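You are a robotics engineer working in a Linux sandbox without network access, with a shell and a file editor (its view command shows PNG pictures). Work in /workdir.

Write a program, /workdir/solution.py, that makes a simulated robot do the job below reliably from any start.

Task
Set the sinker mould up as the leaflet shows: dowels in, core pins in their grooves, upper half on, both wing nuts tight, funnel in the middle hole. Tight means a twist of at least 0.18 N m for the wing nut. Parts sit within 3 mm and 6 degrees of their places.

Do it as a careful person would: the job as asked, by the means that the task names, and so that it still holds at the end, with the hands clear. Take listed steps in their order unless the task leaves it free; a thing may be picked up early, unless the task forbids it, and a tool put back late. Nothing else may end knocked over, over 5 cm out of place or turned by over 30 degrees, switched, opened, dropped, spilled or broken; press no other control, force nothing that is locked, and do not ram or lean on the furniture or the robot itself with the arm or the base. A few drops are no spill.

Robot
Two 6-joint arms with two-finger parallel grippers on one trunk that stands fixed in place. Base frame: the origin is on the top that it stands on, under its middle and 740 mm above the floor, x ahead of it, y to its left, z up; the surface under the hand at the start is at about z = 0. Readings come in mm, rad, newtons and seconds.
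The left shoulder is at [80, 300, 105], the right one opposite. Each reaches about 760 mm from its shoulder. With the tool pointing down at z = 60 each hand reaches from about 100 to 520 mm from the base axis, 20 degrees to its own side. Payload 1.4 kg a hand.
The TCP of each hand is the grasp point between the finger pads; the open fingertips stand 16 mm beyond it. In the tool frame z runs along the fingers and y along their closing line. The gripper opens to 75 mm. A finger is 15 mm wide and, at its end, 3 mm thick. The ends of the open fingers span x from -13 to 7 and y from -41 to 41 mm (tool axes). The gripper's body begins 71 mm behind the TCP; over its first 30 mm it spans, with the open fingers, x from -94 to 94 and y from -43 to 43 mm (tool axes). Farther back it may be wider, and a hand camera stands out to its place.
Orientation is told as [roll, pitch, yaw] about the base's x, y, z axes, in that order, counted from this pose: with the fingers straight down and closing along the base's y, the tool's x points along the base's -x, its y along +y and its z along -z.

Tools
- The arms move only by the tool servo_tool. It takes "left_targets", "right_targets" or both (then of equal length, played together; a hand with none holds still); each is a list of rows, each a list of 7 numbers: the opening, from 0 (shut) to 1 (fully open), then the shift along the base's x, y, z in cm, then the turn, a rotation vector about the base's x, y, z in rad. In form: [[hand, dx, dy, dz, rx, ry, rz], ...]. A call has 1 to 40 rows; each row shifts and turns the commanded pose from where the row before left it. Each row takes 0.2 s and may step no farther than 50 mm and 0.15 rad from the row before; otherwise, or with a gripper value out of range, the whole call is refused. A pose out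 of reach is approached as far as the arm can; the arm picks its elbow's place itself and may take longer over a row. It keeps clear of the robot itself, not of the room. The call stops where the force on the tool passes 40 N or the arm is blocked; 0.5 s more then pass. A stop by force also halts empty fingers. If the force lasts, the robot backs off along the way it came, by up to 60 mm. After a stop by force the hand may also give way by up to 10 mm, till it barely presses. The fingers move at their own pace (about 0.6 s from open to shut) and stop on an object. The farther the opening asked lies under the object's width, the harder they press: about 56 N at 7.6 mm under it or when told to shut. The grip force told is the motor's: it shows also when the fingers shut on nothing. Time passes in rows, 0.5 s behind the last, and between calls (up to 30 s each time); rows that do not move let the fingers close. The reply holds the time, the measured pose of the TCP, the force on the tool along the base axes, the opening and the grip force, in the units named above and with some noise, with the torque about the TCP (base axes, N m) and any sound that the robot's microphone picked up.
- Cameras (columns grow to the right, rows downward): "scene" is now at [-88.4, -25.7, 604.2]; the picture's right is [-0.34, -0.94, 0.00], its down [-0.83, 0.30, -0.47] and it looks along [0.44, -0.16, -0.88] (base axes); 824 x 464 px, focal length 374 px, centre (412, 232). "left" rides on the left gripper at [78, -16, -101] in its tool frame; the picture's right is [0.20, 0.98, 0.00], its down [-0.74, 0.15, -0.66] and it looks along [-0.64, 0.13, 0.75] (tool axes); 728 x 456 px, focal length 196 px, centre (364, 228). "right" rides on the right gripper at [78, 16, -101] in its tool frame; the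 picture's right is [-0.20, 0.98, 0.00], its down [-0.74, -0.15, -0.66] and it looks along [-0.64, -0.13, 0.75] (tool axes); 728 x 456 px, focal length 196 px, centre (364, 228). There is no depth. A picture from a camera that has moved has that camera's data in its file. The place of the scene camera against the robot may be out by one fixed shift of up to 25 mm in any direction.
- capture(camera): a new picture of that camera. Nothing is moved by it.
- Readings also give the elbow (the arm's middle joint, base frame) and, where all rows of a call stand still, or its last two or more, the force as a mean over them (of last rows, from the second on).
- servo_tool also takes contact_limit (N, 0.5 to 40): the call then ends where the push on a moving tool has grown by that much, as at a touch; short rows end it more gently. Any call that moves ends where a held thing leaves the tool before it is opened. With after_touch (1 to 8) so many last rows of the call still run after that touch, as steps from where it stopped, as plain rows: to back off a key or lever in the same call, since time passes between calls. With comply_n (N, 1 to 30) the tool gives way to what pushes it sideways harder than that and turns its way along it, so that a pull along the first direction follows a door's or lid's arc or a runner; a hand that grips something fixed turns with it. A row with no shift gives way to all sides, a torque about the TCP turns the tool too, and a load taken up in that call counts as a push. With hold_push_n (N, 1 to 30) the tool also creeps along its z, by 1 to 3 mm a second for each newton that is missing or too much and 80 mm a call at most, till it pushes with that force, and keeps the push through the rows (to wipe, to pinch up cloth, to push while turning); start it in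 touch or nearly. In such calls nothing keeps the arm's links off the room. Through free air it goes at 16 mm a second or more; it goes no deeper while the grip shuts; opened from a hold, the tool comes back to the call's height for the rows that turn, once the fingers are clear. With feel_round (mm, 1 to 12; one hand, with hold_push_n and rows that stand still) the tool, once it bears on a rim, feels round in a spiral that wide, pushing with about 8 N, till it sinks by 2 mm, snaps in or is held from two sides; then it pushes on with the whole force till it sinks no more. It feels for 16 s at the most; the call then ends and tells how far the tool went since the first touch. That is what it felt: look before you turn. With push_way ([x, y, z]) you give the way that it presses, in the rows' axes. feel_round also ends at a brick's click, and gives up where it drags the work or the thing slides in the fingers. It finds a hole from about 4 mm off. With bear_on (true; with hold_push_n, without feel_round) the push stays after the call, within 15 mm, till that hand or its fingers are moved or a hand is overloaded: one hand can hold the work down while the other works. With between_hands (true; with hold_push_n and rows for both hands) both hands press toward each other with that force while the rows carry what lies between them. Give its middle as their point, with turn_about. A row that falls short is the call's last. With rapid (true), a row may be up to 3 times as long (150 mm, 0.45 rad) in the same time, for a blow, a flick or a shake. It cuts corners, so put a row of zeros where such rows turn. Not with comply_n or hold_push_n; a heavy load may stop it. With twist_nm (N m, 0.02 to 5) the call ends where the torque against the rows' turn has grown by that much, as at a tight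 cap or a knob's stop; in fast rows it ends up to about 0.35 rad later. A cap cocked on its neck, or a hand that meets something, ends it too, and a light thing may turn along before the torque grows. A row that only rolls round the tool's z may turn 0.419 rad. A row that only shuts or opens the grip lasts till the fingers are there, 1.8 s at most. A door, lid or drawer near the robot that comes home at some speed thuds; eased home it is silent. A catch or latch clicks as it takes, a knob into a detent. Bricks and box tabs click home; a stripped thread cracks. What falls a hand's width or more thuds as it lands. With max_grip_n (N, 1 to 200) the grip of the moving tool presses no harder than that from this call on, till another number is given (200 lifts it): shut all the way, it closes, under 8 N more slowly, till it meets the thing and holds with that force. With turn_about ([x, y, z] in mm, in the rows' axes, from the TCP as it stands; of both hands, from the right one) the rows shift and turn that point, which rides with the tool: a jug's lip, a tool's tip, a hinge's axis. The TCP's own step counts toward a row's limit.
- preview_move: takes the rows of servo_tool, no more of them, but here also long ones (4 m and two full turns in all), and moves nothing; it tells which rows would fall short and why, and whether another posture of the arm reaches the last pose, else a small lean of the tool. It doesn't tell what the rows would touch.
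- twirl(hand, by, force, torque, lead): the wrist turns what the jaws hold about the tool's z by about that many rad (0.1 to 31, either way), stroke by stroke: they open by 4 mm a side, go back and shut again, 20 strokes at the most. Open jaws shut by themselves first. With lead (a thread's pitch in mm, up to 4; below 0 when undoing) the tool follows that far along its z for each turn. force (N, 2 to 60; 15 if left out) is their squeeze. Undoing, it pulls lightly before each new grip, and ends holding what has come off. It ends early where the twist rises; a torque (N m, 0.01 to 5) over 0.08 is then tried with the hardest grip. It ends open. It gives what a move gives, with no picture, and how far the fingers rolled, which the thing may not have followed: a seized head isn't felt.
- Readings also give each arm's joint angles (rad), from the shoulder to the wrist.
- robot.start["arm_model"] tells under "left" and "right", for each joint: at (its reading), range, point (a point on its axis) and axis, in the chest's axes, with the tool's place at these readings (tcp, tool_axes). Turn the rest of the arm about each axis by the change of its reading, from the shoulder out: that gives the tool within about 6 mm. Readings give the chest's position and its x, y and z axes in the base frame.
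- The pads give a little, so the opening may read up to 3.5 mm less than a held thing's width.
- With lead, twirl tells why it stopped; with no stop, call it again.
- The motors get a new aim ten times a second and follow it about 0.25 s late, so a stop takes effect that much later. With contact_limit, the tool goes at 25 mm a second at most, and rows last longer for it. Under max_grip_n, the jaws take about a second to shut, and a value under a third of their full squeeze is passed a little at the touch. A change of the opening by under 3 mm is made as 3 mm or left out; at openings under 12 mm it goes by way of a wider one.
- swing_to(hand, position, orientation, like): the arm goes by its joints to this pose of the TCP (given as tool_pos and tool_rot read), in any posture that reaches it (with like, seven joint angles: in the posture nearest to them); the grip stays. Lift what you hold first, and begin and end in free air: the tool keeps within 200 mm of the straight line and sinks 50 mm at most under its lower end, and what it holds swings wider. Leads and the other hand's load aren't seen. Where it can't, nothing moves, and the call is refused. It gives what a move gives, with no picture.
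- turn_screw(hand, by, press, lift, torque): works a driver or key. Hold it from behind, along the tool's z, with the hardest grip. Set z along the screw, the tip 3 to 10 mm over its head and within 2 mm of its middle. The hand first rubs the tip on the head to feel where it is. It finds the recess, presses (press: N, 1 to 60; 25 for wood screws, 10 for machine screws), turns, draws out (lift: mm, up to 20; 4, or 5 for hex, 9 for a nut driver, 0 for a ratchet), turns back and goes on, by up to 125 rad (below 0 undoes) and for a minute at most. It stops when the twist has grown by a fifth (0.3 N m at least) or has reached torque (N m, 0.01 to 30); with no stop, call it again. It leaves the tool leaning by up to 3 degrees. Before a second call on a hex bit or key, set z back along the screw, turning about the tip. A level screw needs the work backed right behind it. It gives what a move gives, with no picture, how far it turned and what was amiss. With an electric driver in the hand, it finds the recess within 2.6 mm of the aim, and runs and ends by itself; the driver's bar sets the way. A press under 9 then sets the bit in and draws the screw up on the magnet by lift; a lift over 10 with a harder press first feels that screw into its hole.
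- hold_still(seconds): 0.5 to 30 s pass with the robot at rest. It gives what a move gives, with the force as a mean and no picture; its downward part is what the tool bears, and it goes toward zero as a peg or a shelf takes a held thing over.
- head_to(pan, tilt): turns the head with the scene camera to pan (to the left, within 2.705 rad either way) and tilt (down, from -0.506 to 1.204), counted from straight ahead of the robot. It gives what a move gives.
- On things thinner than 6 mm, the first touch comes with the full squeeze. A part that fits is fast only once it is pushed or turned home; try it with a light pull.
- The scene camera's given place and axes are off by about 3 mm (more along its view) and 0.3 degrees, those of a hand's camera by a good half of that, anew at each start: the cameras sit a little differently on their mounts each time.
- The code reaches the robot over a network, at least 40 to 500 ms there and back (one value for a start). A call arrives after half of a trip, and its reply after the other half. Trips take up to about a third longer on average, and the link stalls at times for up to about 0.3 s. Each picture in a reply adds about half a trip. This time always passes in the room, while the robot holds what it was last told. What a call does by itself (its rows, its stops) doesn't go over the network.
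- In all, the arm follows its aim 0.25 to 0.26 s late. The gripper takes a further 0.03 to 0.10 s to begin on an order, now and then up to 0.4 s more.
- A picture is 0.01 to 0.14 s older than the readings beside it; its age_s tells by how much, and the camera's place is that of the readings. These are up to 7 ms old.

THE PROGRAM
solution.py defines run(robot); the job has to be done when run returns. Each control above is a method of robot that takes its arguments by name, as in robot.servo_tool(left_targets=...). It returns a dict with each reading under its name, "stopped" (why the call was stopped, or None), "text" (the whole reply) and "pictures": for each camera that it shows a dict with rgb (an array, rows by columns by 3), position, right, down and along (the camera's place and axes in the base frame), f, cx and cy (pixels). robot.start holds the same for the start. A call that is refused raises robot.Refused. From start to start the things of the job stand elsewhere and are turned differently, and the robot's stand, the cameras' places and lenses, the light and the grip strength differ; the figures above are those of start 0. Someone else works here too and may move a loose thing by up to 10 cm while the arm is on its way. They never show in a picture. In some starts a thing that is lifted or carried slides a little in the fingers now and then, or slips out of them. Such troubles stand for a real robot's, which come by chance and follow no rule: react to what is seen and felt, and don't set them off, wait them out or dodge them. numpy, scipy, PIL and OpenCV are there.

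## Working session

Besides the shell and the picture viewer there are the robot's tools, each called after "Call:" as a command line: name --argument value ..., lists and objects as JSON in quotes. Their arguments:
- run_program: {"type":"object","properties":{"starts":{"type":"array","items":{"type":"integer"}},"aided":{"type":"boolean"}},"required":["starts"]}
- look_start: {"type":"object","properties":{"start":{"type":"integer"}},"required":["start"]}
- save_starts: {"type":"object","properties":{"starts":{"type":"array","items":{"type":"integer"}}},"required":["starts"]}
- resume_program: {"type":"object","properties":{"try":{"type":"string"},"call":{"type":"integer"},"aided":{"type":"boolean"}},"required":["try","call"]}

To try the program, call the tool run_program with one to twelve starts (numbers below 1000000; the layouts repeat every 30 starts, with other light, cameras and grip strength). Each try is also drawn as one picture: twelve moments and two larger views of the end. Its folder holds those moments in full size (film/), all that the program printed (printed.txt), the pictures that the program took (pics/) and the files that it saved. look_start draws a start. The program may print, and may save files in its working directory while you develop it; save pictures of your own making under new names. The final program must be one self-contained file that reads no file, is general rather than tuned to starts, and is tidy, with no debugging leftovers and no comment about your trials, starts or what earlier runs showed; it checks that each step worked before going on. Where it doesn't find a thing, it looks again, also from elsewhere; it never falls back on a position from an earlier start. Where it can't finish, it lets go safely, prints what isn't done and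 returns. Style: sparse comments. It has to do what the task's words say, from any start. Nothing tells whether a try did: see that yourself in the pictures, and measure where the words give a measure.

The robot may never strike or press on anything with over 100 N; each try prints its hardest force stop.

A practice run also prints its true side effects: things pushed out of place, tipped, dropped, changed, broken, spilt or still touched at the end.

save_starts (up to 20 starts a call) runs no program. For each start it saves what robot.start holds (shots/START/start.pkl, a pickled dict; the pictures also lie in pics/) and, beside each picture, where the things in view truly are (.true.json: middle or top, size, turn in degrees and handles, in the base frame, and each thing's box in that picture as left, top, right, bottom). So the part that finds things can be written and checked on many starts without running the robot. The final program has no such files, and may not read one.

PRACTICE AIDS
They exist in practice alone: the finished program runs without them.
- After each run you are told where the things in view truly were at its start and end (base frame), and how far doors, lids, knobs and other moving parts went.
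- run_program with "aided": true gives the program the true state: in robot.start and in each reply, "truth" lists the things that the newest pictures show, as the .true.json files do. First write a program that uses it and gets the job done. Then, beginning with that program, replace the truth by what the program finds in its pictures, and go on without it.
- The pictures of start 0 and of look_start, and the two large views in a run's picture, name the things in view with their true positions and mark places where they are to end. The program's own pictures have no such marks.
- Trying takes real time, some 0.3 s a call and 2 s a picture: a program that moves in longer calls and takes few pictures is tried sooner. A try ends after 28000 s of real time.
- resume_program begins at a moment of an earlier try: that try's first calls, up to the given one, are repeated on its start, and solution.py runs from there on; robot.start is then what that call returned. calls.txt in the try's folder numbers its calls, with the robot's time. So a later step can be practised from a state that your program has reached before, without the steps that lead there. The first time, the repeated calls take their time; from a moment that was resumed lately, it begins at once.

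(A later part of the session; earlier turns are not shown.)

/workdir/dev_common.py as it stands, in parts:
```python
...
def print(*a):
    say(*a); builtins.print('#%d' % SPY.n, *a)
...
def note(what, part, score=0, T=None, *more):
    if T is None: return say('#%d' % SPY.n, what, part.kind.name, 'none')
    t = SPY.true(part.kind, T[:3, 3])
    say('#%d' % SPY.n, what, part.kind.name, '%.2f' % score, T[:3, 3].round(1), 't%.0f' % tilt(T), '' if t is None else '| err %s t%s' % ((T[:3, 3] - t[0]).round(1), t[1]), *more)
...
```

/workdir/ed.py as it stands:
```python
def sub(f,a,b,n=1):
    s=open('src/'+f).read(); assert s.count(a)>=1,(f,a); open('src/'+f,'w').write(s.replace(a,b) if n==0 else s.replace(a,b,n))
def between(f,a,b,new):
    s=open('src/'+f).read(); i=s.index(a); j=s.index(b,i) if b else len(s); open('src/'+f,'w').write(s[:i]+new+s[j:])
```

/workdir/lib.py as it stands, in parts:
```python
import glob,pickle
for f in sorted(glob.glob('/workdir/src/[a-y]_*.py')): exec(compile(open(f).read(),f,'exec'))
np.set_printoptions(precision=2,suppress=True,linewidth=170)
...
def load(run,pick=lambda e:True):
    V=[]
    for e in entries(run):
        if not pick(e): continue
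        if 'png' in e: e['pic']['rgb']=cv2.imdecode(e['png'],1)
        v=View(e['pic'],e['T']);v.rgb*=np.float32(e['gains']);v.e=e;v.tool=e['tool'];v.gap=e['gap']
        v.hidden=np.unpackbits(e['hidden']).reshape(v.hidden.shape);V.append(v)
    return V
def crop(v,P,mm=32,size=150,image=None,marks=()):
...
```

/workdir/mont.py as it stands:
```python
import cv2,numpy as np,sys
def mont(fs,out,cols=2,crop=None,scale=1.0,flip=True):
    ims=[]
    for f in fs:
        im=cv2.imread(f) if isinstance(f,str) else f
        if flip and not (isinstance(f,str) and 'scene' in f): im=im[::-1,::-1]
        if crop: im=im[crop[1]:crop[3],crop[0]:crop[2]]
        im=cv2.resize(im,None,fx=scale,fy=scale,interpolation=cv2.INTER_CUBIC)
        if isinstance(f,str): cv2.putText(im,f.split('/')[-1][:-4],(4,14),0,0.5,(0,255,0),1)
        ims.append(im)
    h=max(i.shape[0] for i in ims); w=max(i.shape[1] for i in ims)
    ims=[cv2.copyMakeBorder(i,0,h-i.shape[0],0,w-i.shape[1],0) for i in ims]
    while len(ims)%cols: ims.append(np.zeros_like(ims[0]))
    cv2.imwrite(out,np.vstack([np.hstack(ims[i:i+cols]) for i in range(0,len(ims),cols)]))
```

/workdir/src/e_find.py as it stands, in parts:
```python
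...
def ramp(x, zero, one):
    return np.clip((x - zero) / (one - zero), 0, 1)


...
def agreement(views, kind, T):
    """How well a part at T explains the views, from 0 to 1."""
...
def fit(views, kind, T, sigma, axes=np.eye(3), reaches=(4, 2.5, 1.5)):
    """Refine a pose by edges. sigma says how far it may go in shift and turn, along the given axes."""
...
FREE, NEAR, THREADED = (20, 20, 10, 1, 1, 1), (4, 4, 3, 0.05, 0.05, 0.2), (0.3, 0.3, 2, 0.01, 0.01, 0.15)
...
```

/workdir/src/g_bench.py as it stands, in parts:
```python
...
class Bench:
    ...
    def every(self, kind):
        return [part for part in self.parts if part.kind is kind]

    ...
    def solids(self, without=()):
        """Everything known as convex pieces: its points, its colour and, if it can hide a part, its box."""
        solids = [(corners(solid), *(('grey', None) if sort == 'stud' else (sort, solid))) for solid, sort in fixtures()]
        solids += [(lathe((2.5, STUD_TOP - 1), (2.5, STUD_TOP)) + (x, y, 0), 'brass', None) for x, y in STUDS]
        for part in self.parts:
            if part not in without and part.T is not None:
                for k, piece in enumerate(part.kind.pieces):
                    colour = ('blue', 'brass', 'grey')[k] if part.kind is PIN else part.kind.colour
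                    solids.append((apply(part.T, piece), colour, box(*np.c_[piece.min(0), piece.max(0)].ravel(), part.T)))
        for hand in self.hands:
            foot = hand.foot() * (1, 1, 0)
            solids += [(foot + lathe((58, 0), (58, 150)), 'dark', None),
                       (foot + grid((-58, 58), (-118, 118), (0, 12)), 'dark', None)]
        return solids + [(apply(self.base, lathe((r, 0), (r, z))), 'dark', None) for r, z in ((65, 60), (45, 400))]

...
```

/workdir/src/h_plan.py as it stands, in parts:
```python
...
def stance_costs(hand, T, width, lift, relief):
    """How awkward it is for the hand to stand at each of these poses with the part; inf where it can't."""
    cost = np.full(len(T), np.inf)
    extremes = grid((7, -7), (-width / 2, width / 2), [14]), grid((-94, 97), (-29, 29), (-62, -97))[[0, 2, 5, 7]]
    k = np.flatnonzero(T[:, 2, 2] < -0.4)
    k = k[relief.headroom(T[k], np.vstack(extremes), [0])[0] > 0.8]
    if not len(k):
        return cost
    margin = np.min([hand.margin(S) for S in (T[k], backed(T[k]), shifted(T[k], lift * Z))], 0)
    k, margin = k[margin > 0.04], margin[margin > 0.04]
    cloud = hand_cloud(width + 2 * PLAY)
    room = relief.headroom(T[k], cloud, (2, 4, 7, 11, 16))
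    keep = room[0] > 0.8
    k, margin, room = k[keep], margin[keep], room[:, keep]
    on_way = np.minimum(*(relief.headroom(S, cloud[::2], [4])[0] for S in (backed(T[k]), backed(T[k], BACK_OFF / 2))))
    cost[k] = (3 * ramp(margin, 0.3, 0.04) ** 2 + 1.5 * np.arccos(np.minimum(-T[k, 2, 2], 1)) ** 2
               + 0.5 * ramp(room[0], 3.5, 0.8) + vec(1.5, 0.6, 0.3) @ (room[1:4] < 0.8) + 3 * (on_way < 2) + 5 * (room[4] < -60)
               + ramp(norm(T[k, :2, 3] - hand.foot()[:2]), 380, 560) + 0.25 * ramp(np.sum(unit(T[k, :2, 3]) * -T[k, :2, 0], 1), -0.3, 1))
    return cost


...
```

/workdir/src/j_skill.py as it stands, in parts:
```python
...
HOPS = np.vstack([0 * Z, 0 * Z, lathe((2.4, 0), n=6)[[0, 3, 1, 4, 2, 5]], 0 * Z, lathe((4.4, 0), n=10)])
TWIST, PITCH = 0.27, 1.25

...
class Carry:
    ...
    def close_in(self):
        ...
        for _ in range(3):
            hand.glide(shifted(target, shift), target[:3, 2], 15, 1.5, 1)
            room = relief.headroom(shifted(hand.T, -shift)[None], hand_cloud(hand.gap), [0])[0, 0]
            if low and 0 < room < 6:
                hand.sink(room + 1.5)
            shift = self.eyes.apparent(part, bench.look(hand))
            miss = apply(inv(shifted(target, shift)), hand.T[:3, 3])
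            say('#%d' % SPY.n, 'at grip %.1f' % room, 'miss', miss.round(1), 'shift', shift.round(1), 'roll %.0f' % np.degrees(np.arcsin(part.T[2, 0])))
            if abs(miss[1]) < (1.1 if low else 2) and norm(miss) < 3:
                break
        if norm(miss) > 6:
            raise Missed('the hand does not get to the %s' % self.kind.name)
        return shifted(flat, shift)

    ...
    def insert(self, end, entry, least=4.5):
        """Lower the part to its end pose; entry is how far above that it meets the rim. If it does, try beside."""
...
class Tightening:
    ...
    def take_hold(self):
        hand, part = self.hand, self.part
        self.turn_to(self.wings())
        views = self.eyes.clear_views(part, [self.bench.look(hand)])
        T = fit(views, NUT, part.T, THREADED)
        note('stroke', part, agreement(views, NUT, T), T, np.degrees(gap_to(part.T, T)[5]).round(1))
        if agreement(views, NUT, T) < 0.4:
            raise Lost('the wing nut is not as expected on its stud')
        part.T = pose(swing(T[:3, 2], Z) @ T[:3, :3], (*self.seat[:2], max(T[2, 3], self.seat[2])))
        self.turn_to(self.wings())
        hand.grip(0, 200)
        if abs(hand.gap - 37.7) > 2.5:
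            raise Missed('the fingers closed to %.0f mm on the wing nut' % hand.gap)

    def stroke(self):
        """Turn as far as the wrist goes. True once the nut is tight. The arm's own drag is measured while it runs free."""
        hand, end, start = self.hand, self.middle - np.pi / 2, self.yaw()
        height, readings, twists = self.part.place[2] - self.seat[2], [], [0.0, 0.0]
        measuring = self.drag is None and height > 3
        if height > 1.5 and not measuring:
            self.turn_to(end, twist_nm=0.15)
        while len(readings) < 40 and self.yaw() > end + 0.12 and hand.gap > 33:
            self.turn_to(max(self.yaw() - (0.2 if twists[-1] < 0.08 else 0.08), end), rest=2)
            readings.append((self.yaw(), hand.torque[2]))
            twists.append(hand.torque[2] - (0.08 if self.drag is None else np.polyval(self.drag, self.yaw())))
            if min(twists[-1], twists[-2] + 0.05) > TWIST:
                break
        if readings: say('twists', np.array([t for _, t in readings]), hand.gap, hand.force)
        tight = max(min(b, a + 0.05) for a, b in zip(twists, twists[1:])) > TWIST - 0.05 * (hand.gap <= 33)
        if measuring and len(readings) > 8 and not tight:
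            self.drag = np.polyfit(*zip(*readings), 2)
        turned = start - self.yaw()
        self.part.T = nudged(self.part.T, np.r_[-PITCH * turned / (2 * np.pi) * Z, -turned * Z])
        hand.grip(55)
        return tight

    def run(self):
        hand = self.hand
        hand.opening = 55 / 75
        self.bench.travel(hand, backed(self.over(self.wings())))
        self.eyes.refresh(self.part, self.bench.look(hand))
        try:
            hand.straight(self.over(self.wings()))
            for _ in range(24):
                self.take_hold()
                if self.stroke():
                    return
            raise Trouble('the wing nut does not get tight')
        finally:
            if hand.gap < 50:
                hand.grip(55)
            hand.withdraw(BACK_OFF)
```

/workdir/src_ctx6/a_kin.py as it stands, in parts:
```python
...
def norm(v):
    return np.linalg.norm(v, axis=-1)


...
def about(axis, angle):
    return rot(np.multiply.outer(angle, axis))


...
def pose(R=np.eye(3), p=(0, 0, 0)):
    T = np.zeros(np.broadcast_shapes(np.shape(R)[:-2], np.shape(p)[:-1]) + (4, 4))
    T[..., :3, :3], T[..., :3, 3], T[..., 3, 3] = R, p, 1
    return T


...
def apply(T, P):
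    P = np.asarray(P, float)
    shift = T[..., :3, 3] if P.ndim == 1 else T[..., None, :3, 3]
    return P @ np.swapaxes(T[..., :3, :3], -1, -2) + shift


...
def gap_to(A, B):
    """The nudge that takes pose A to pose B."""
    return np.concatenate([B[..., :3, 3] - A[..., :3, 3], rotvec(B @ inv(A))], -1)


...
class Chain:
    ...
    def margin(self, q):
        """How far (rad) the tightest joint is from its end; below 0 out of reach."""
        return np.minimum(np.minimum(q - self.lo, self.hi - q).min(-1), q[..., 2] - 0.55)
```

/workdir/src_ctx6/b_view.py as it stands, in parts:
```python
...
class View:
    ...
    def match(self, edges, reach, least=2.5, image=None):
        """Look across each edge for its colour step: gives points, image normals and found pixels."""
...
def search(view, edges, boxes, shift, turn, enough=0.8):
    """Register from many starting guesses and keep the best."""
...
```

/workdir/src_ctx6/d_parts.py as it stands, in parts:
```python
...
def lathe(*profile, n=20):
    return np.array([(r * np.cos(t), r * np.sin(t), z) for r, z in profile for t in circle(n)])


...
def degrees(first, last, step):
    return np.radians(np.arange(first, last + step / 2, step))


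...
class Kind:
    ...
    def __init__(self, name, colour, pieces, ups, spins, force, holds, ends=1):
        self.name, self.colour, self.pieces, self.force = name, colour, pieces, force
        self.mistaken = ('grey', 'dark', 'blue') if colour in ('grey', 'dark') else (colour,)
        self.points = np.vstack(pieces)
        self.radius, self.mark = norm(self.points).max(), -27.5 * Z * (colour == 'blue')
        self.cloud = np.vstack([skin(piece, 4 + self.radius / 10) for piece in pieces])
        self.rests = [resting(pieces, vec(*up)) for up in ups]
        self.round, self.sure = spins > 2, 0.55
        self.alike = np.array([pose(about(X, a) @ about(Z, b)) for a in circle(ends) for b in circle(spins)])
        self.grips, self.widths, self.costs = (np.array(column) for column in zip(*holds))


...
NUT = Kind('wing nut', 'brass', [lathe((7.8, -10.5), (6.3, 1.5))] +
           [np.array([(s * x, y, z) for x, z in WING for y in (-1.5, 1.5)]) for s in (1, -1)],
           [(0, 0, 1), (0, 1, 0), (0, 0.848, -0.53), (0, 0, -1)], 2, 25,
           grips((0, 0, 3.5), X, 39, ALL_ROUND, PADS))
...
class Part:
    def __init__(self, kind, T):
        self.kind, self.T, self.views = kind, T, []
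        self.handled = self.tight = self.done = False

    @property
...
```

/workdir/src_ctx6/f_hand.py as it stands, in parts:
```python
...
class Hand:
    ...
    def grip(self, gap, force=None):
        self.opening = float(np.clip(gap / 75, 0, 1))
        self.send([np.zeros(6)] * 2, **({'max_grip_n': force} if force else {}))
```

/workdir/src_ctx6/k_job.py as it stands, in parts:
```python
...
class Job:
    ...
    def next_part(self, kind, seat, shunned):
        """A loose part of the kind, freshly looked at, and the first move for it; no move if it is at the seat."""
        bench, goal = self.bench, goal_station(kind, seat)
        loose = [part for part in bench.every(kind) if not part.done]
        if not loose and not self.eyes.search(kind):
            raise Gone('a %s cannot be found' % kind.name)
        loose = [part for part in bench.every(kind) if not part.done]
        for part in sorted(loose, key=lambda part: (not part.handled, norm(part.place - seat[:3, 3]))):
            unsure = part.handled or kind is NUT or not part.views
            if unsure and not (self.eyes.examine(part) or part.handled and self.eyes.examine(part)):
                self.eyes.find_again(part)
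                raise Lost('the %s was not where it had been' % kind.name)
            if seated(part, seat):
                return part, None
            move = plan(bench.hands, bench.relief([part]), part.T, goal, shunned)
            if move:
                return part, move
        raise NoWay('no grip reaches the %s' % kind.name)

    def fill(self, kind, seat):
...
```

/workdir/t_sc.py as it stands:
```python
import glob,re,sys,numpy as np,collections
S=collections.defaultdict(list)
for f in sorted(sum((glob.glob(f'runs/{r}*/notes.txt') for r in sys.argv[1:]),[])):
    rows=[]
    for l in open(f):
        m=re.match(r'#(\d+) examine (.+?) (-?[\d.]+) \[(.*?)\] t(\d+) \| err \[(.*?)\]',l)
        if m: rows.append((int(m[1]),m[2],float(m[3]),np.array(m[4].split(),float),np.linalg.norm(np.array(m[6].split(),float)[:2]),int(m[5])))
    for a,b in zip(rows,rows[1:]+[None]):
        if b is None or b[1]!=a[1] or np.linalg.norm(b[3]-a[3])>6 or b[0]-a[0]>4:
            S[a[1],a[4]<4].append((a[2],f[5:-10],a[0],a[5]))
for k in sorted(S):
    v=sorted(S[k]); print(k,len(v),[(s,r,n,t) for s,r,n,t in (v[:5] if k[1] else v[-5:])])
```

```bash
cd /workdir && cat > /tmp/e3.py <<'EOF'
import sys; sys.path.insert(0, '/workdir')
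from ed import *
sub('d_parts.py', "self.round, self.sure = spins > 2, 0.55", "self.round, self.sure = spins > 2, 0.45 if name == 'dowel' else 0.55")
sub('d_parts.py', "self.handled = self.tight = self.done = False", "self.handled = self.tight = self.done = False\n        self.refusals = 0")
sub('g_bench.py', "return [part for part in self.parts if part.kind is kind]", "return [part for part in self.parts if part.kind is kind and part.refusals < 3]")
sub('g_bench.py', "lathe((58, 0), (58, 150))", "lathe((70, 0), (70, 150))")
sub('h_plan.py', "k, margin = k[margin > 0.04], margin[margin > 0.04]", "k, margin = k[margin > 0.06], margin[margin > 0.06]")
sub('h_plan.py', "3 * ramp(margin, 0.3, 0.04) ** 2", "3 * ramp(margin, 0.3, 0.06) ** 2")
sub('k_job.py', """            if move:
                return part, move
""", """            if move:
                return part, move
            part.views, part.refusals = [], part.refusals + 1
""")
sub('j_skill.py', "if abs(miss[1]) < (1.1 if low else 2) and norm(miss) < 3:", "if abs(miss[1]) < (1.1 if low else 2) and norm(miss) < 3 or norm(miss) > 12:")
sub('j_skill.py', """        T = fit(views, NUT, part.T, THREADED)
        note('stroke', part, agreement(views, NUT, T), T, np.degrees(gap_to(part.T, T)[5]).round(1))
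        if agreement(views, NUT, T) < 0.4:
""", """        T = fit(views, NUT, part.T, THREADED)
        if agreement(views, NUT, T) < 0.65:
            T = max((fit(views, NUT, part.T @ pose(about(Z, yaw)), THREADED) for yaw in degrees(0, 165, 15)),
                    key=lambda T: agreement(views, NUT, T))
        note('stroke', part, agreement(views, NUT, T), T, np.degrees(gap_to(part.T, T)[5]).round(1))
        if agreement(views, NUT, T) < 0.45:
""")
EOF
python3 /tmp/e3.py; cat > t_a3.py <<'EOF'
exec(open('lib.py').read())
V=load('027_start2',lambda e:e['n'] in (703,724,730))
cv2.imwrite('o.png',np.hstack([crop(v,(-60,85,82),45,300) for v in V]))
EOF
python3 t_a3.py; grep -h "stroke" runs/027*/notes.txt | awk '{print $5}' | sort -n | head -12 | tr '\n' ' '
```

```text
0.41 0.81 0.83 0.83 0.83 0.83 0.83 0.83 0.83 0.83 0.83 0.83 
```

View /workdir/o.png

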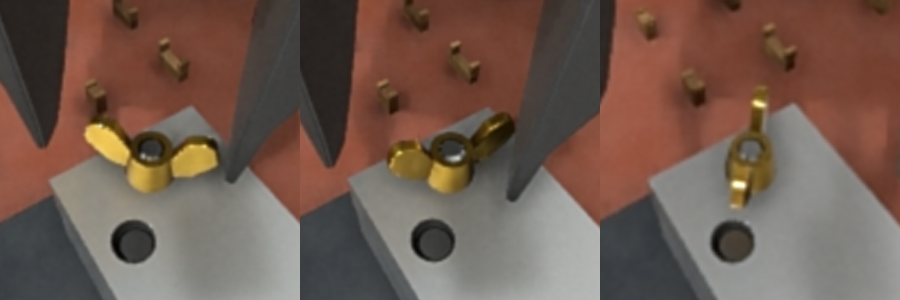

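```bash
cd /workdir && cat > /tmp/e4.py <<'EOF'
import sys; sys.path.insert(0, '/workdir')
from ed import *
sub('j_skill.py', "hand.grip(55)", "hand.grip(NUT_OPENING)", 0)
sub('j_skill.py', "hand.opening = 55 / 75", "hand.opening = NUT_OPENING / 75")
sub('j_skill.py', "TWIST, PITCH = 0.27, 1.25", "TWIST, PITCH, NUT_OPENING = 0.27, 1.25, 62")
EOF
python3 /tmp/e4.py; ./mk.sh dev_common.py
```

```text
(no output)
```

Call:
run_program --starts '[51,61,35,36,38,40,41]' --aided true

```text
start 51: the program ran to its end; ended at 1389 s after 874 calls; force stops 0; side effects: none; picture: runs/030_start51/film.png
truly, at the start (base frame, mm): core pin middle [267.0, 110.0, 28.0], turned -90.0 degrees; core pin middle [267.0, 60.0, 28.0], turned -90.0 degrees; core pin middle [382.0, 110.0, 28.0], turned -90.0 degrees; core pin middle [382.0, 60.0, 28.0], turned -90.0 degrees; steel dowel middle [179.0, 41.0, 14.0], turned -125.0 degrees; steel dowel middle [209.0, -335.0, 28.0], turned 99.0 degrees; upper mould half middle [405.0, -100.0, 30.0], turned -90.0 degrees; pouring funnel middle [486.0, -226.0, 33.0], turned -108.0 degrees; wing nut middle [512.0, -79.0, 8.0], turned -128.0 degrees; wing nut middle [298.0, -411.0, 8.0], turned -17.0 degrees; casting board middle [340.0, -100.0, 14.0], turned -90.0 degrees; sinker mould middle [266.0, -100.0, 49.0], turned -90.0 degrees; mould leaflet middle [628.0, -163.0, 133.0], turned -91.0 degrees
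truly, at the end (base frame, mm): core pin middle [259.0, -84.0, 52.0], turned -90.0 degrees; core pin middle [258.0, -150.0, 52.0], turned -90.0 degrees; core pin middle [259.0, -51.0, 52.0], turned -90.0 degrees; core pin middle [258.0, -117.0, 52.0], turned -90.0 degrees; steel dowel middle [264.0, -32.0, 54.0], turned 91.0 degrees; upper mould half middle [280.0, -101.0, 61.0], turned -90.0 degrees; pouring funnel middle [280.0, -100.0, 78.0], turned -84.0 degrees; wing nut middle [280.0, -15.0, 81.0], turned -70.0 degrees; wing nut middle [280.0, -185.0, 81.0], turned -169.0 degrees
#874 The mould is set up.

start 61: the program ran to its end; ended at 1536 s after 874 calls; force stops 0; side effects: none; picture: runs/030_start61/film.png
truly, at the start (base frame, mm): core pin middle [217.0, 210.0, 28.0], turned -90.0 degrees; core pin middle [217.0, 160.0, 28.0], turned -90.0 degrees; core pin middle [332.0, 210.0, 28.0], turned -90.0 degrees; core pin middle [332.0, 160.0, 28.0], turned -90.0 degrees; steel dowel middle [398.0, -280.0, 14.0], turned -172.0 degrees; steel dowel middle [295.0, -134.0, 28.0], turned -177.0 degrees; upper mould half middle [355.0, 0.0, 30.0], turned -90.0 degrees; pouring funnel middle [271.0, -214.0, 33.0], turned -64.0 degrees; wing nut middle [419.0, -249.0, 22.0], turned 171.0 degrees; wing nut middle [126.0, -195.0, 8.0], turned -57.0 degrees; mould leaflet middle [565.0, 9.0, 133.0], turned -92.0 degrees; casting board middle [290.0, 0.0, 14.0], turned -90.0 degrees; sinker mould middle [216.0, 0.0, 49.0], turned -90.0 degrees
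truly, at the end (base frame, mm): core pin middle [208.0, 16.0, 52.0], turned -90.0 degrees; core pin middle [209.0, -50.0, 52.0], turned -90.0 degrees; core pin middle [208.0, 49.0, 52.0], turned -90.0 degrees; core pin middle [208.0, -16.0, 52.0], turned -91.0 degrees; steel dowel middle [214.0, 68.0, 54.0], turned -179.0 degrees; upper mould half middle [230.0, -1.0, 61.0], turned -90.0 degrees; pouring funnel middle [229.0, 0.0, 78.0], turned -130.0 degrees; wing nut middle [230.0, 85.0, 81.0], turned 113.0 degrees; wing nut middle [230.0, -85.0, 81.0], turned -139.0 degrees
#80 Setback: the dowel is not where it was.
#587 Setback: the right hand was stopped: stopped in row 6 (right hand): the held thing left the tool; the commanded pose is now the measured one.
#608 Setback: the wing nut was not where it had been.
#626 Setback: the right hand was stopped: stopped in row 18 (right hand): the held thing left the tool; the commanded pose is now the measured one.
#641 Setback: the fingers closed to 0 mm on the wing nut.
#874 The mould is set up.

start 35: the program ran to its end; ended at 1567 s after 813 calls; force stops 0; side effects: none; picture: runs/030_start35/film.png
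truly, at the start (base frame, mm): core pin middle [267.0, 210.0, 28.0], turned -90.0 degrees; core pin middle [267.0, 160.0, 28.0], turned -90.0 degrees; core pin middle [382.0, 210.0, 28.0], turned -90.0 degrees; core pin middle [382.0, 160.0, 28.0], turned -90.0 degrees; steel dowel middle [169.0, -234.0, 14.0], turned -50.0 degrees; steel dowel middle [467.0, -180.0, 28.0], turned -78.0 degrees; upper mould half middle [405.0, 0.0, 30.0], turned -90.0 degrees; pouring funnel middle [388.0, -246.0, 33.0], turned 14.0 degrees; wing nut middle [241.0, -258.0, 22.0], turned -20.0 degrees; wing nut middle [163.0, -133.0, 8.0], turned 56.0 degrees; casting board middle [340.0, 0.0, 14.0], turned -90.0 degrees; sinker mould middle [266.0, 0.0, 49.0], turned -90.0 degrees; mould leaflet middle [613.0, -1.0, 133.0], turned -87.0 degrees
truly, at the end (base frame, mm): core pin middle [258.0, 17.0, 52.0], turned -90.0 degrees; core pin middle [258.0, -50.0, 52.0], turned -90.0 degrees; core pin middle [259.0, 49.0, 52.0], turned -91.0 degrees; core pin middle [257.0, -17.0, 52.0], turned -90.0 degrees; steel dowel middle [264.0, 68.0, 54.0], turned -126.0 degrees; upper mould half middle [280.0, -1.0, 61.0], turned -90.0 degrees; pouring funnel middle [280.0, 0.0, 78.0], turned 29.0 degrees; wing nut middle [280.0, 85.0, 81.0], turned -61.0 degrees; wing nut middle [280.0, -85.0, 81.0], turned -153.0 degrees
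#813 The mould is set up.

start 36: the program ran to its end; ended at 1387 s after 749 calls; force stops 0; side effects: none; picture: runs/030_start36/film.png
truly, at the start (base frame, mm): core pin middle [267.0, 210.0, 28.0], turned -90.0 degrees; core pin middle [267.0, 160.0, 28.0], turned -90.0 degrees; core pin middle [382.0, 210.0, 28.0], turned -90.0 degrees; core pin middle [382.0, 160.0, 28.0], turned -90.0 degrees; steel dowel middle [165.0, -206.0, 14.0], turned 103.0 degrees; steel dowel middle [373.0, -284.0, 14.0], turned -7.0 degrees; upper mould half middle [405.0, 0.0, 30.0], turned -90.0 degrees; pouring funnel middle [296.0, -251.0, 33.0], turned 177.0 degrees; wing nut middle [475.0, -176.0, 22.0], turned -136.0 degrees; wing nut middle [486.0, -112.0, 22.0], turned -86.0 degrees; casting board middle [340.0, 0.0, 14.0], turned -90.0 degrees; sinker mould middle [266.0, 0.0, 49.0], turned -90.0 degrees; mould leaflet middle [618.0, -1.0, 133.0], turned -90.0 degrees
truly, at the end (base frame, mm): core pin middle [259.0, 16.0, 52.0], turned -90.0 degrees; core pin middle [258.0, -50.0, 52.0], turned -90.0 degrees; core pin middle [259.0, 50.0, 52.0], turned -90.0 degrees; core pin middle [258.0, -17.0, 52.0], turned -90.0 degrees; steel dowel middle [264.0, 68.0, 54.0], turned 10.0 degrees; upper mould half middle [279.0, 0.0, 61.0], turned -90.0 degrees; pouring funnel middle [280.0, 0.0, 78.0], turned -135.0 degrees; wing nut middle [280.0, 85.0, 81.0], turned -58.0 degrees; wing nut middle [280.0, -85.0, 81.0], turned -150.0 degrees
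#749 The mould is set up.

start 38: the program ran to its end; ended at 1312 s after 827 calls; force stops 0; side effects: none; picture: runs/030_start38/film.png
truly, at the start (base frame, mm): core pin middle [267.0, 210.0, 28.0], turned -90.0 degrees; core pin middle [267.0, 160.0, 28.0], turned -90.0 degrees; core pin middle [382.0, 210.0, 28.0], turned -90.0 degrees; core pin middle [382.0, 160.0, 28.0], turned -90.0 degrees; steel dowel middle [370.0, -241.0, 28.0], turned 0.0 degrees; steel dowel middle [352.0, -278.0, 14.0], turned 126.0 degrees; upper mould half middle [405.0, 0.0, 30.0], turned -90.0 degrees; pouring funnel middle [450.0, -214.0, 33.0], turned 178.0 degrees; wing nut middle [333.0, -218.0, 22.0], turned -106.0 degrees; wing nut middle [316.0, -293.0, 8.0], turned 93.0 degrees; casting board middle [340.0, 0.0, 14.0], turned -90.0 degrees; mould leaflet middle [607.0, 41.0, 133.0], turned -91.0 degrees; sinker mould middle [266.0, 0.0, 49.0], turned -90.0 degrees
truly, at the end (base frame, mm): core pin middle [259.0, 17.0, 52.0], turned -91.0 degrees; core pin middle [259.0, -49.0, 52.0], turned -90.0 degrees; core pin middle [259.0, 50.0, 52.0], turned -90.0 degrees; core pin middle [258.0, -16.0, 52.0], turned -90.0 degrees; steel dowel middle [264.0, 68.0, 54.0], turned 74.0 degrees; upper mould half middle [280.0, 1.0, 61.0], turned -90.0 degrees; pouring funnel middle [280.0, 0.0, 78.0], turned 144.0 degrees; wing nut middle [280.0, -85.0, 81.0], turned 147.0 degrees; wing nut middle [280.0, 85.0, 81.0], turned -61.0 degrees
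#576 Setback: the fingers closed to 5 mm on the wing nut.
#597 Setback: the wing nut was not where it had been.
#827 The mould is set up.

start 40: the program ran to its end; ended at 1344 s after 720 calls; force stops 0; side effects: none; picture: runs/030_start40/film.png
truly, at the start (base frame, mm): core pin middle [267.0, 210.0, 28.0], turned -90.0 degrees; core pin middle [267.0, 160.0, 28.0], turned -90.0 degrees; core pin middle [382.0, 210.0, 28.0], turned -90.0 degrees; core pin middle [382.0, 160.0, 28.0], turned -90.0 degrees; steel dowel middle [361.0, -314.0, 14.0], turned -75.0 degrees; steel dowel middle [156.0, -193.0, 14.0], turned 147.0 degrees; upper mould half middle [405.0, 0.0, 30.0], turned -90.0 degrees; pouring funnel middle [206.0, -283.0, 19.0], turned -175.0 degrees; wing nut middle [201.0, -158.0, 22.0], turned 22.0 degrees; wing nut middle [315.0, -250.0, 22.0], turned -61.0 degrees; casting board middle [340.0, 0.0, 14.0], turned -90.0 degrees; sinker mould middle [266.0, 0.0, 49.0], turned -90.0 degrees; mould leaflet middle [605.0, 4.0, 133.0], turned -90.0 degrees
truly, at the end (base frame, mm): core pin middle [259.0, 16.0, 52.0], turned -90.0 degrees; core pin middle [259.0, -50.0, 52.0], turned -90.0 degrees; core pin middle [258.0, 49.0, 52.0], turned -90.0 degrees; core pin middle [257.0, -17.0, 52.0], turned -90.0 degrees; steel dowel middle [264.0, 68.0, 54.0], turned -120.0 degrees; upper mould half middle [279.0, -1.0, 61.0], turned -90.0 degrees; pouring funnel middle [280.0, 0.0, 78.0], turned -174.0 degrees; wing nut middle [280.0, -85.0, 81.0], turned 53.0 degrees; wing nut middle [280.0, 85.0, 81.0], turned -66.0 degrees
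#299 Setback: the fingers closed to 26 mm on the wing nut.
#316 Setback: the fingers closed to 14 mm on the wing nut.
#720 The mould is set up.

start 41: the program ran to its end; ended at 1230 s after 750 calls; force stops 0; side effects: none; picture: runs/030_start41/film.png
truly, at the start (base frame, mm): core pin middle [267.0, 210.0, 28.0], turned -90.0 degrees; core pin middle [267.0, 160.0, 28.0], turned -90.0 degrees; core pin middle [382.0, 210.0, 28.0], turned -90.0 degrees; core pin middle [382.0, 160.0, 28.0], turned -90.0 degrees; steel dowel middle [502.0, -104.0, 14.0], turned 44.0 degrees; steel dowel middle [339.0, -324.0, 14.0], turned -171.0 degrees; upper mould half middle [405.0, 0.0, 30.0], turned -90.0 degrees; pouring funnel middle [433.0, -141.0, 33.0], turned 126.0 degrees; wing nut middle [297.0, -306.0, 8.0], turned -109.0 degrees; wing nut middle [466.0, -244.0, 22.0], turned -18.0 degrees; casting board middle [340.0, 0.0, 14.0], turned -90.0 degrees; sinker mould middle [266.0, 0.0, 49.0], turned -90.0 degrees; mould leaflet middle [623.0, 4.0, 133.0], turned -90.0 degrees
truly, at the end (base frame, mm): core pin middle [258.0, 17.0, 52.0], turned -90.0 degrees; core pin middle [259.0, -49.0, 52.0], turned -90.0 degrees; core pin middle [259.0, 50.0, 52.0], turned -90.0 degrees; core pin middle [258.0, -17.0, 52.0], turned -90.0 degrees; steel dowel middle [264.0, 68.0, 54.0], turned -152.0 degrees; upper mould half middle [279.0, 1.0, 61.0], turned -90.0 degrees; pouring funnel middle [279.0, 0.0, 78.0], turned 134.0 degrees; wing nut middle [280.0, -85.0, 81.0], turned -156.0 degrees; wing nut middle [280.0, 85.0, 81.0], turned -60.0 degrees
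#750 The mould is set up.
```

```bash
cd /workdir && f() { awk -v a=$2 -v b=$3 '{ if (match($0,/#[0-9]+/)) n=substr($0,RSTART+1,RLENGTH-1)+0; if (n>=a && n<=b) print }' runs/$1/notes.txt | grep -v "JUMP\|twists" | sed 's/  */ /g; s/\[ /[/g; s/wing nut/nut/' | cut -c1-${4:-135}; }; declare -f f > f.sh; f 030_start61 570 665; echo; f 030_start40 286 340; echo; f 030_start38 563 600
```

```text
#571 examine nut 0.82 [126.8 -247.7 21.8] t89 | err [-0.2 0.3 -0.2] t90
#573 examine nut 0.83 [127.8 -247.6 21.8] t89 | err [0.8 0.4 -0.2] t90
PLAN nut 15.7 right 39 128,-241,30 y84 p-14 r0 -> -63,26,91 y60 p55 r0 False
#575 refresh nut 0.84 [127.6 -247.7 21.5] t89 | err [0.6 0.3 -0.5] t90
#582 at grip 2.4 miss [-1.1 0.5 -1.2] shift [-0.4 -0.2 0.1] roll -12
#583 shut 39 r [-0.8 0.1 -0. -0.1 0.2 0. ] F [-0.1 0.6 1.8] M [0.02 0.09 0. ] gap 38.0
#586 lifted nut 0.00 [126.4 -247.7 31.5] t90 | err [0.4 0.3 -0.5] t90 [2.5 -0. 12.22]
 #587 servo_tool STOP stopped in row 6 (right hand): the held thing left the tool; the commanded pose is now the measured one []
Setback: the right hand was stopped: stopped in row 6 (right hand): the held thing left the tool; the commanded pose is now the measure
#591 examine nut none
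#593 examine nut none
#595 examine nut 0.17 [121.2 -224.3 126.8] t87 | err [-15.8 53.7 118.8] t90
#597 examine nut 0.08 [121.2 -224.3 126.8] t87 | err [-15.8 53.7 118.8] t90
#606 examine nut 0.81 [137.1 -278.3 6.5] t91 | err [0.1 -0.3 -1.5] t90
#608 examine nut 0.77 [136.5 -277.7 7.9] t89 | err [-0.5 0.3 -0.1] t90
Setback: the nut was not where it had been.
#610 examine nut 0.82 [135.2 -281.5 14. ] t114 | err [-1.8 -3.5 6. ] t90
#612 examine nut 0.79 [136.6 -277.6 7.4] t90 | err [-0.4 0.4 -0.6] t90
PLAN nut 16.8 right 39 138,-283,17 y-67 p-22 r0 -> 96,103,35 y60 p47 r0 False
#614 refresh nut 0.85 [137. -277.9 7.2] t90 | err [0. 0.1 -0.8] t90
#621 at grip 2.1 miss [-2. 0.4 0. ] shift [0.3 -0.3 1.4] roll 15
#622 shut 39 r [-0.5 0.2 -0.4 0.1 0.2 -0.3] F [-0.2 -0.9 1.8] M [-0.01 0.05 0. ] gap 38.0
#625 lifted nut 0.00 [135.8 -278. 19.6] t90 | err [-0.2 -1. 1.6] t90 [1.43 -0. 11.44]
 #626 servo_tool STOP stopped in row 18 (right hand): the held thing left the tool; the commanded pose is now the measured one []
Setback: the right hand was stopped: stopped in row 18 (right hand): the held thing left the tool; the commanded pose is now the measur
#630 examine nut 0.83 [156.1 -45. 13.4] t64 | err [-0.9 -1. 2.4] t70
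#632 examine nut 0.82 [157.4 -44.3 9.7] t68 | err [0.4 -0.3 -1.3] t70
PLAN nut 22.6 right 24.0 151,-47,29 y135 p0 r0 -> 11,-3,46 y2 p0 r0 False
#634 refresh nut 0.78 [157.6 -44.3 9.5] t68 | err [0.6 -0.3 -1.5] t70
#640 at grip 1.6 miss [0.5 -0.2 -1.3] shift [1. 0.7 0.2] roll 29
#641 shut 24 r [0.5 0.1 -0.2 -0.1 -0.2 -0. ] F [-0.7 -0.7 0.4] M [-0.01 -0.06 -0.02] gap 0.0
Setback: the fingers closed to 0 mm on the nut.
#645 examine nut 0.77 [163.1 -57. 10.5] t0 | err [0.1 -0. -0.5] t0
#647 examine nut 0.77 [162.8 -57.2 10.5] t0 | err [-0.2 -0.2 -0.5] t0
PLAN nut 15.1 right 4.0 166,-51,30 y59 p30 r0 -> 6,-3,45 y121 p30 r0 False
#649 refresh nut 0.70 [162.8 -57. 10. ] t1 | err [-0.2 0. -1. ] t0
#655 at grip 9.0 miss [-0.7 -1.8 -1.7] shift [-0.1 0.7 -0.4] roll 0
#656 shut 4 r [0.8 0.2 -0.4 0.1 0.1 -0.3] F [-1.3 -0.9 0.1] M [0.02 0.04 -0.01] gap 3.0
#659 lifted nut 0.00 [163.1 -59.7 21.8] t1 | err [0.1 -1.7 -0.2] t2 [17.09 -0.35 15.01]
#661 brought nut 0.00 [12.8 -10. 48.9] t1 | err [0.8 1. -1.1] t1

#286 examine upper half 0.86 [-60.7 -0. 61.2] t0 | err [0.3 1. 0.2] t0
#288 examine nut 0.77 [-142. -159.8 21.8] t90 | err [-1. 0.2 0.8] t90
#290 examine nut 0.75 [-141.3 -159.5 21.8] t90 | err [-0.3 0.5 0.8] t90
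PLAN nut 13.9 right 39 -138,-166,32 y112 p30 r0 -> 60,-247,37 y-89 p-39 r0 False
#292 refresh nut 0.79 [-141.2 -159.4 21.2] t89 | err [-0.2 0.6 0.2] t90
#298 at grip 6.0 miss [0.7 -0.1 0.4] shift [0.2 0.2 -0.2] roll 18
 #299 servo_tool STOP stopped in row 2 (right hand): the held thing left the tool; the commanded pose is now the measured one []
#299 shut 39 r [-1.2 -0.7 -0.7 -0.2 0.2 -0.2] F [0.3 -0.2 0.4] M [-0.02 0. -0.03] gap 26.1
Setback: the fingers closed to 26 mm on the nut.
#303 examine nut 0.78 [-142.8 -158.7 21.8] t92 | err [0.2 0.3 0.8] t90
#305 examine nut 0.65 [-142.6 -158.7 21.8] t92 | err [0.4 0.3 0.8] t90
#307 examine nut 0.73 [-143. -158.5 21.7] t88 | err [-0. 0.5 0.7] t90
PLAN nut 14.2 right 39 -144,-168,31 y78 p22 r0 -> 60,-245,39 y-89 p-47 r0 False
#309 refresh nut 0.84 [-143.2 -158.6 20.9] t89 | err [-0.2 0.4 -0.1] t90
#315 at grip 6.5 miss [-0.1 -0.5 0.2] shift [0.3 0. -0.3] roll 22
#316 shut 39 r [-7.8 -2.5 -2.3 -0.4 1.8 0.3] F [-0.3 -0.1 0.8] M [-0.02 0.02 -0.06] gap 14.5
Setback: the fingers closed to 14 mm on the nut.
#320 examine nut 0.78 [-166.5 -138.1 10.5] t0 | err [0.5 -0.1 -0.5] t0
#322 examine nut 0.80 [-166.4 -138. 10.5] t0 | err [0.6 0. -0.5] t0
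PLAN nut 11.4 right 40.0 -164,-136,30 y29 p0 r0 -> 60,-238,45 y82 p0 r0 False
#324 refresh nut 0.87 [-166.5 -138. 10.6] t1 | err [0.5 0. -0.4] t0
#330 at grip 2.9 miss [-1.3 1.5 -0.2] shift [-0.2 -0.3 0.3] roll 1
#331 shut 40 r [-0.1 -0. -0.2 0.1 0. 0.2] F [-0.1 0.2 0.3] M [-0.02 0.07 -0.02] gap 37.4
#334 lifted nut 0.00 [-167.5 -137.1 27.9] t2 | err [0.5 -0.1 -0.1] t1 [3.28 -0.26 19.99]
#336 brought nut 0.00 [59.6 -235.5 45.5] t1 | err [0.6 -0.5 0.5] t2

#563 at grip 3.3 miss [-4.1 -2.8 3.3] shift [0.3 1. -0.2] roll -16
#569 at grip 2.3 miss [-4.5 0.2 3.4] shift [0.4 -0.3 -0.5] roll -16
#575 at grip 2.4 miss [-3.2 -3.5 1.6] shift [0.2 0.6 -0.3] roll -16
 #576 servo_tool STOP stopped in row 2 (right hand): the held thing left the tool; the commanded pose is now the measured one []
#576 shut 39 r [7.1 1.6 7.2 0.4 -2.3 0.4] F [0.1 -0.2 1.7] M [0.02 -0.08 0. ] gap 5.2
Setback: the fingers closed to 5 mm on the nut.
#580 examine nut none
#582 examine nut none
#584 examine nut none
#586 examine nut none
#595 examine nut 0.84 [37.4 -296.3 7.8] t90 | err [0.4 -0.3 -0.2] t90
#597 examine nut 0.84 [37.5 -296.3 7.8] t90 | err [0.5 -0.3 -0.2] t90
Setback: the nut was not where it had been.
#599 examine nut 0.86 [37.5 -296.4 7.8] t90 | err [0.5 -0.4 -0.2] t90
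```

```bash
cd /workdir && . ./f.sh; f 030_start38 535 563; cat > t_gs.py <<'EOF'
import glob,re,sys,numpy as np
rows=[]
for f in sorted(sum((glob.glob(f'runs/{r}*/notes.txt') for r in sys.argv[1:]),[])):
    L=open(f).read().split('PLAN ')[1:]
    for b in L:
        if not b.startswith('wing nut'): continue
        h=b.split('\n')[0]; m=re.match(r'wing nut ([\d.]+) (\w+) ([\d.]+) (\S+) y(\S+) p(\S+) r(\S+) -> (\S+) y(\S+) p(\S+) r(\S+) (\w+)',h)
        g=re.findall(r'at grip (\S+) miss \[(.*?)\].*roll (\S+)',b); s=re.search(r'shut .* gap (\S+)',b); t=re.search(r'refresh wing nut \S+ \[.*?\] t(\d+)',b)
        sb=re.search(r'Setback: (.*)',b.split('examine')[0])
        if g and t: rows.append((f[5:-10],m[3],int(t[1]),int(m[6]),int(m[10]),len(g),g[-1],s and s[1],sb and sb[1][:32]))
import collections
for name,sel in (('lying tip',lambda r:r[1]=='39' and 60<r[2]<105),('upright',lambda r:r[1]=='39' and r[2]<20),('other',lambda r:r[1]=='39' and (r[2]>=105 or 20<=r[2]<=60)),('pinch',lambda r:r[1]!='39')):
    R=[r for r in rows if sel(r)]; print(name,len(R),'fail',sum(bool(r[-1]) for r in R),'approaches',collections.Counter(r[5] for r in R))
    for r in R:
        if r[-1]: print('   ',*r)
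EOF
python3 t_gs.py 027 030 | sed 's/  */ /g'
```

```text
#536 lifted nut 0.00 [-24. -293.2 24.3] t90 | err [1. -0.2 -0.7] t91 [0.39 -4.59 18.19]
#538 brought nut 0.00 [31.6 -240.3 41.2] t90 | err [-0.4 -0.3 -0.8] t91
#547 laid r [1.1 1.1 -0.8 0.3 -0.3 -0.1] F [-0.6 0.2 0.5] M [0. 0. -0.04] gap 11.8
#548 laid nut 0.00 [31.1 -239.2 22.1] t90 | err [0.1 -0.2 -0.9] t92
#552 examine nut 0.83 [32.6 -240.5 21.8] t90 | err [0.6 0.5 -0.2] t90
#554 examine nut 0.85 [33.2 -241. 21.8] t90 | err [1.2 0. -0.2] t90
PLAN nut 13.7 right 39 24,-246,29 y31 p52 r0 -> -198,-62,24 y-59 p-17 r0 False
#556 refresh nut 0.35 [33.2 -240.9 21.7] t91 | err [1.2 0.1 -0.3] t90
#563 at grip 3.3 miss [-4.1 -2.8 3.3] shift [0.3 1. -0.2] roll -16
lying tip 34 fail 7 approaches Counter({1: 20, 2: 10, 3: 4})
 027_start13 39 91 37 -32 3 ('23.9', ' 0.9 1.4 -28.6', '-14') None the hand does not get to the win
 027_start17 39 90 -37 42 1 ('1.0', '-2. 0.1 -1.4', '-16') 38.2 the wing nut slipped out of the 
 030_start38 39 91 52 -17 3 ('2.4', '-3.2 -3.5 1.6', '-16') 5.2 the fingers closed to 5 mm on th
 030_start40 39 89 30 -39 1 ('6.0', ' 0.7 -0.1 0.4', '18') 26.1 the fingers closed to 26 mm on t
 030_start40 39 89 22 -47 1 ('6.5', '-0.1 -0.5 0.2', '22') 14.5 the fingers closed to 14 mm on t
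 030_start61 39 89 -14 55 1 ('2.4', '-1.1 0.5 -1.2', '-12') 38.0 the right hand was stopped: stop
 030_start61 39 90 -22 47 1 ('2.1', '-2. 0.4 0. ', '15') 38.0 the right hand was stopped: stop
upright 28 fail 0 approaches Counter({1: 28})
other 0 fail 0 approaches Counter()
pinch 14 fail 3 approaches Counter({1: 13, 3: 1})
 027_start17 18.0 90 0 0 1 ('14.0', '-1.1 -0.6 -0. ', '2') 15.9 the wing nut slipped out of the 
 027_start17 12.0 91 0 0 3 ('30.6', ' 7.1 -12.9 -67.1', '-12') None the hand does not get to the win
 030_start61 24.0 68 0 0 1 ('1.6', ' 0.5 -0.2 -1.3', '29') 0.0 the fingers closed to 0 mm on th
```

```bash
cd /workdir && cat >> t_gs.py <<'EOF'
print(sorted((r[3],r[4],r[0][-2:],'X' if r[-1] else '') for r in rows if r[1]=='39' and 60<r[2]<105))
EOF
python3 t_gs.py 027 030 | tail -1 | tr -d "'"; python3 t_gs.py 025 | tail -1| tr -d "'"; grep -c "left the tool" runs/02[4-9]*/notes.txt runs/030*/notes.txt | grep -v ":0"; cat > t_a3.py <<'EOF'
exec(open('lib.py').read())
V=load('030_start61',lambda e:e['n'] in (582,584,586,621,623,625))+load('027_start17',lambda e:e['n'] in (678,680))+load('030_start38',lambda e:e['n'] in (556,563,569,575))
I=[crop(v,apply(v.tool,(0,0,10)),36,240) for v in V]
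cv2.imwrite('o.png',np.vstack([np.hstack(I[:6]),np.hstack(I[6:])]))
EOF
python3 t_a3.py
```

```text
[(-37, 42, 17, X), (-37, 42, 35, ), (-37, 42, 41, ), (-37, 42, t2, ), (-30, 49, 51, ), (-22, 47, 18, ), (-22, 47, 20, ), (-22, 47, 61, X), (-14, 55, 17, ), (-14, 55, 20, ), (-14, 55, 61, X), (-7, 62, 13, ), (-7, 62, 38, ), (0, 0, 20, ), (0, 0, 35, ), (7, 7, 17, ), (22, -47, 40, X), (30, -39, 13, ), (30, -39, 40, X), (37, -42, 17, ), (37, -42, 41, ), (37, -42, t4, ), (37, -32, 13, X), (37, -32, 18, ), (37, -32, 35, ), (37, -32, 36, ), (37, -32, 36, ), (37, -32, 40, ), (37, -32, 51, ), (37, -32, 61, ), (37, -32, t2, ), (37, -32, t4, ), (45, -24, 38, ), (52, -17, 38, X)]
[]
runs/024_start1/notes.txt:5
runs/024_start2/notes.txt:1
runs/024_start3/notes.txt:5
runs/024_start4/notes.txt:4
runs/024_start5/notes.txt:2
runs/025_start28/notes.txt:1
runs/025_start7/notes.txt:2
runs/025_start9/notes.txt:2
runs/026_start0/notes.txt:6
runs/026_start10/notes.txt:4
runs/026_start19/notes.txt:3
runs/026_start7/notes.txt:2
runs/026_start8/notes.txt:7
runs/027_start17/notes.txt:2
runs/030_start38/notes.txt:1
runs/030_start40/notes.txt:1
runs/030_start61/notes.txt:4
```

View /workdir/o.png

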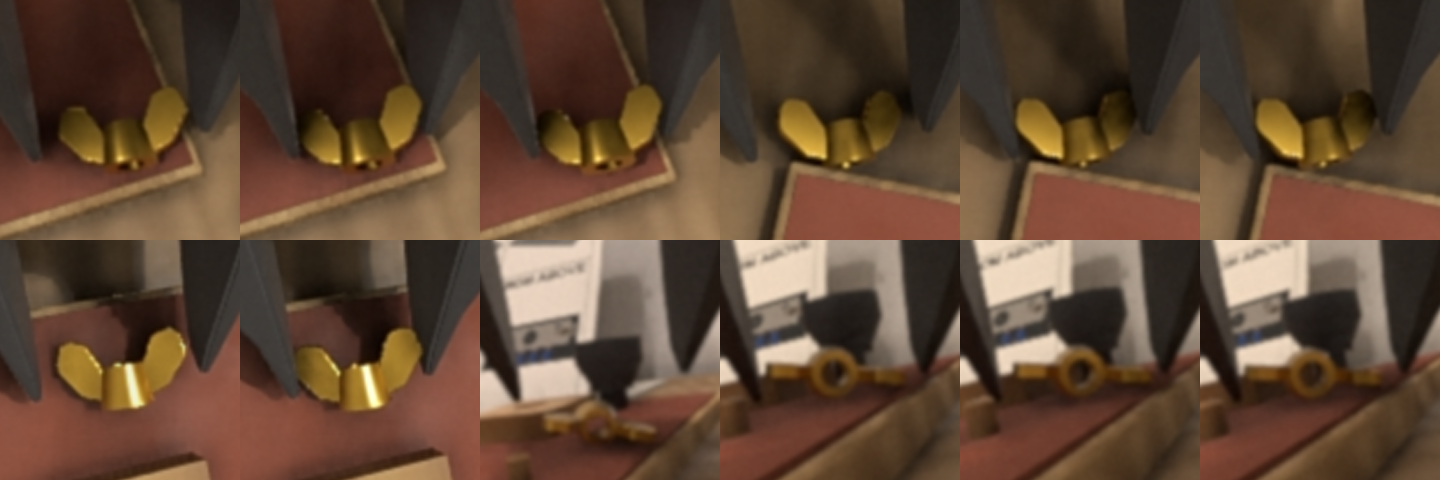

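```bash
cd /workdir && cat > t_sl.py <<'EOF'
import glob,re,sys,numpy as np,collections
C=collections.Counter(); N=collections.Counter()
for f in sorted(sum((glob.glob(f'runs/{r}*/notes.txt') for r in sys.argv[1:]),[])):
    for b in open(f).read().split('PLAN ')[1:]:
        k=re.match(r'([a-z ]+|TEST)',b)[1].strip(); b=b.split('examine')[0]; N[k]+=1
        if 'left the tool' in b and 'lifted' in b:
            C[k]+=1
            if k not in('wing nut','TEST'): print(f,k,re.search(r'#\d+ servo_tool STOP.{30}',b)[0])
        E=[(m[1],m[2],np.array(m[3].split(),float)) for m in re.finditer(r'#(\d+) (lifted|brought|hover|laid|in) .*?err \[(.*?)\]',b)]
        if E and k not in('wing nut','TEST'):
            e=max(E,key=lambda e:np.linalg.norm(e[2]))
            if 2.8<np.linalg.norm(e[2])<40: print(f[5:-10],k,[(x[1][:2],x[2].round().astype(int).tolist()) for x in E[:4]], b.count('AGAIN'))
        if b.count('AGAIN')>1: print('   hops',f[5:-10],k,b.count('AGAIN'))
print(C,N)
EOF
python3 t_sl.py 024 025 027 030 | cut -c1-170
```

```text
   hops 024_start0 dowel 18
024_start1 core pin [('li', [-3, 1, 2]), ('br', [-1, 4, 4]), ('la', [-1, 3, 4])] 0
024_start1 funnel [('li', [1, -1, 0]), ('br', [-1, 0, 2]), ('ho', [-1, 0, 2]), ('ho', [-1, 1, 0])] 3
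   hops 024_start1 funnel 3
024_start2 upper half [('li', [0, -2, 0]), ('br', [0, -2, 5]), ('ho', [0, -2, 5]), ('in', [0, -2, 6])] 0
024_start3 core pin [('li', [2, 0, -2]), ('br', [0, 0, -2]), ('la', [1, 0, -2])] 0
024_start3 funnel [('li', [8, -20, -6]), ('br', [2, 5, -23]), ('ho', [2, 4, -23]), ('in', [2, 4, -22])] 0
runs/024_start5/notes.txt funnel #730 servo_tool STOP stopped in row 6 (right hand)
   hops 024_start5 funnel 5
025_start28 funnel [('li', [3, 3, -1]), ('br', [-2, 2, 4]), ('ho', [-1, 1, 3]), ('ho', [-2, 1, 3])] 6
   hops 025_start28 funnel 6
   hops 025_start3 funnel 3
027_start18 core pin [('li', [0, 0, -7]), ('br', [0, 0, -7]), ('la', [0, 0, -7])] 0
027_start18 core pin [('li', [0, 0, -3]), ('br', [1, 0, -4]), ('la', [0, 0, -3])] 0
030_start36 upper half [('li', [1, 0, 0]), ('br', [0, 0, 6]), ('ho', [0, 0, 7]), ('in', [0, 0, 6])] 0
030_start40 upper half [('li', [1, 0, 1]), ('br', [0, 1, 8]), ('ho', [0, 1, 7]), ('in', [1, 1, 7])] 0
Counter({'wing nut': 9, 'funnel': 1}) Counter({'wing nut': 177, 'core pin': 107, 'dowel': 60, 'funnel': 34, 'upper half': 25})
```

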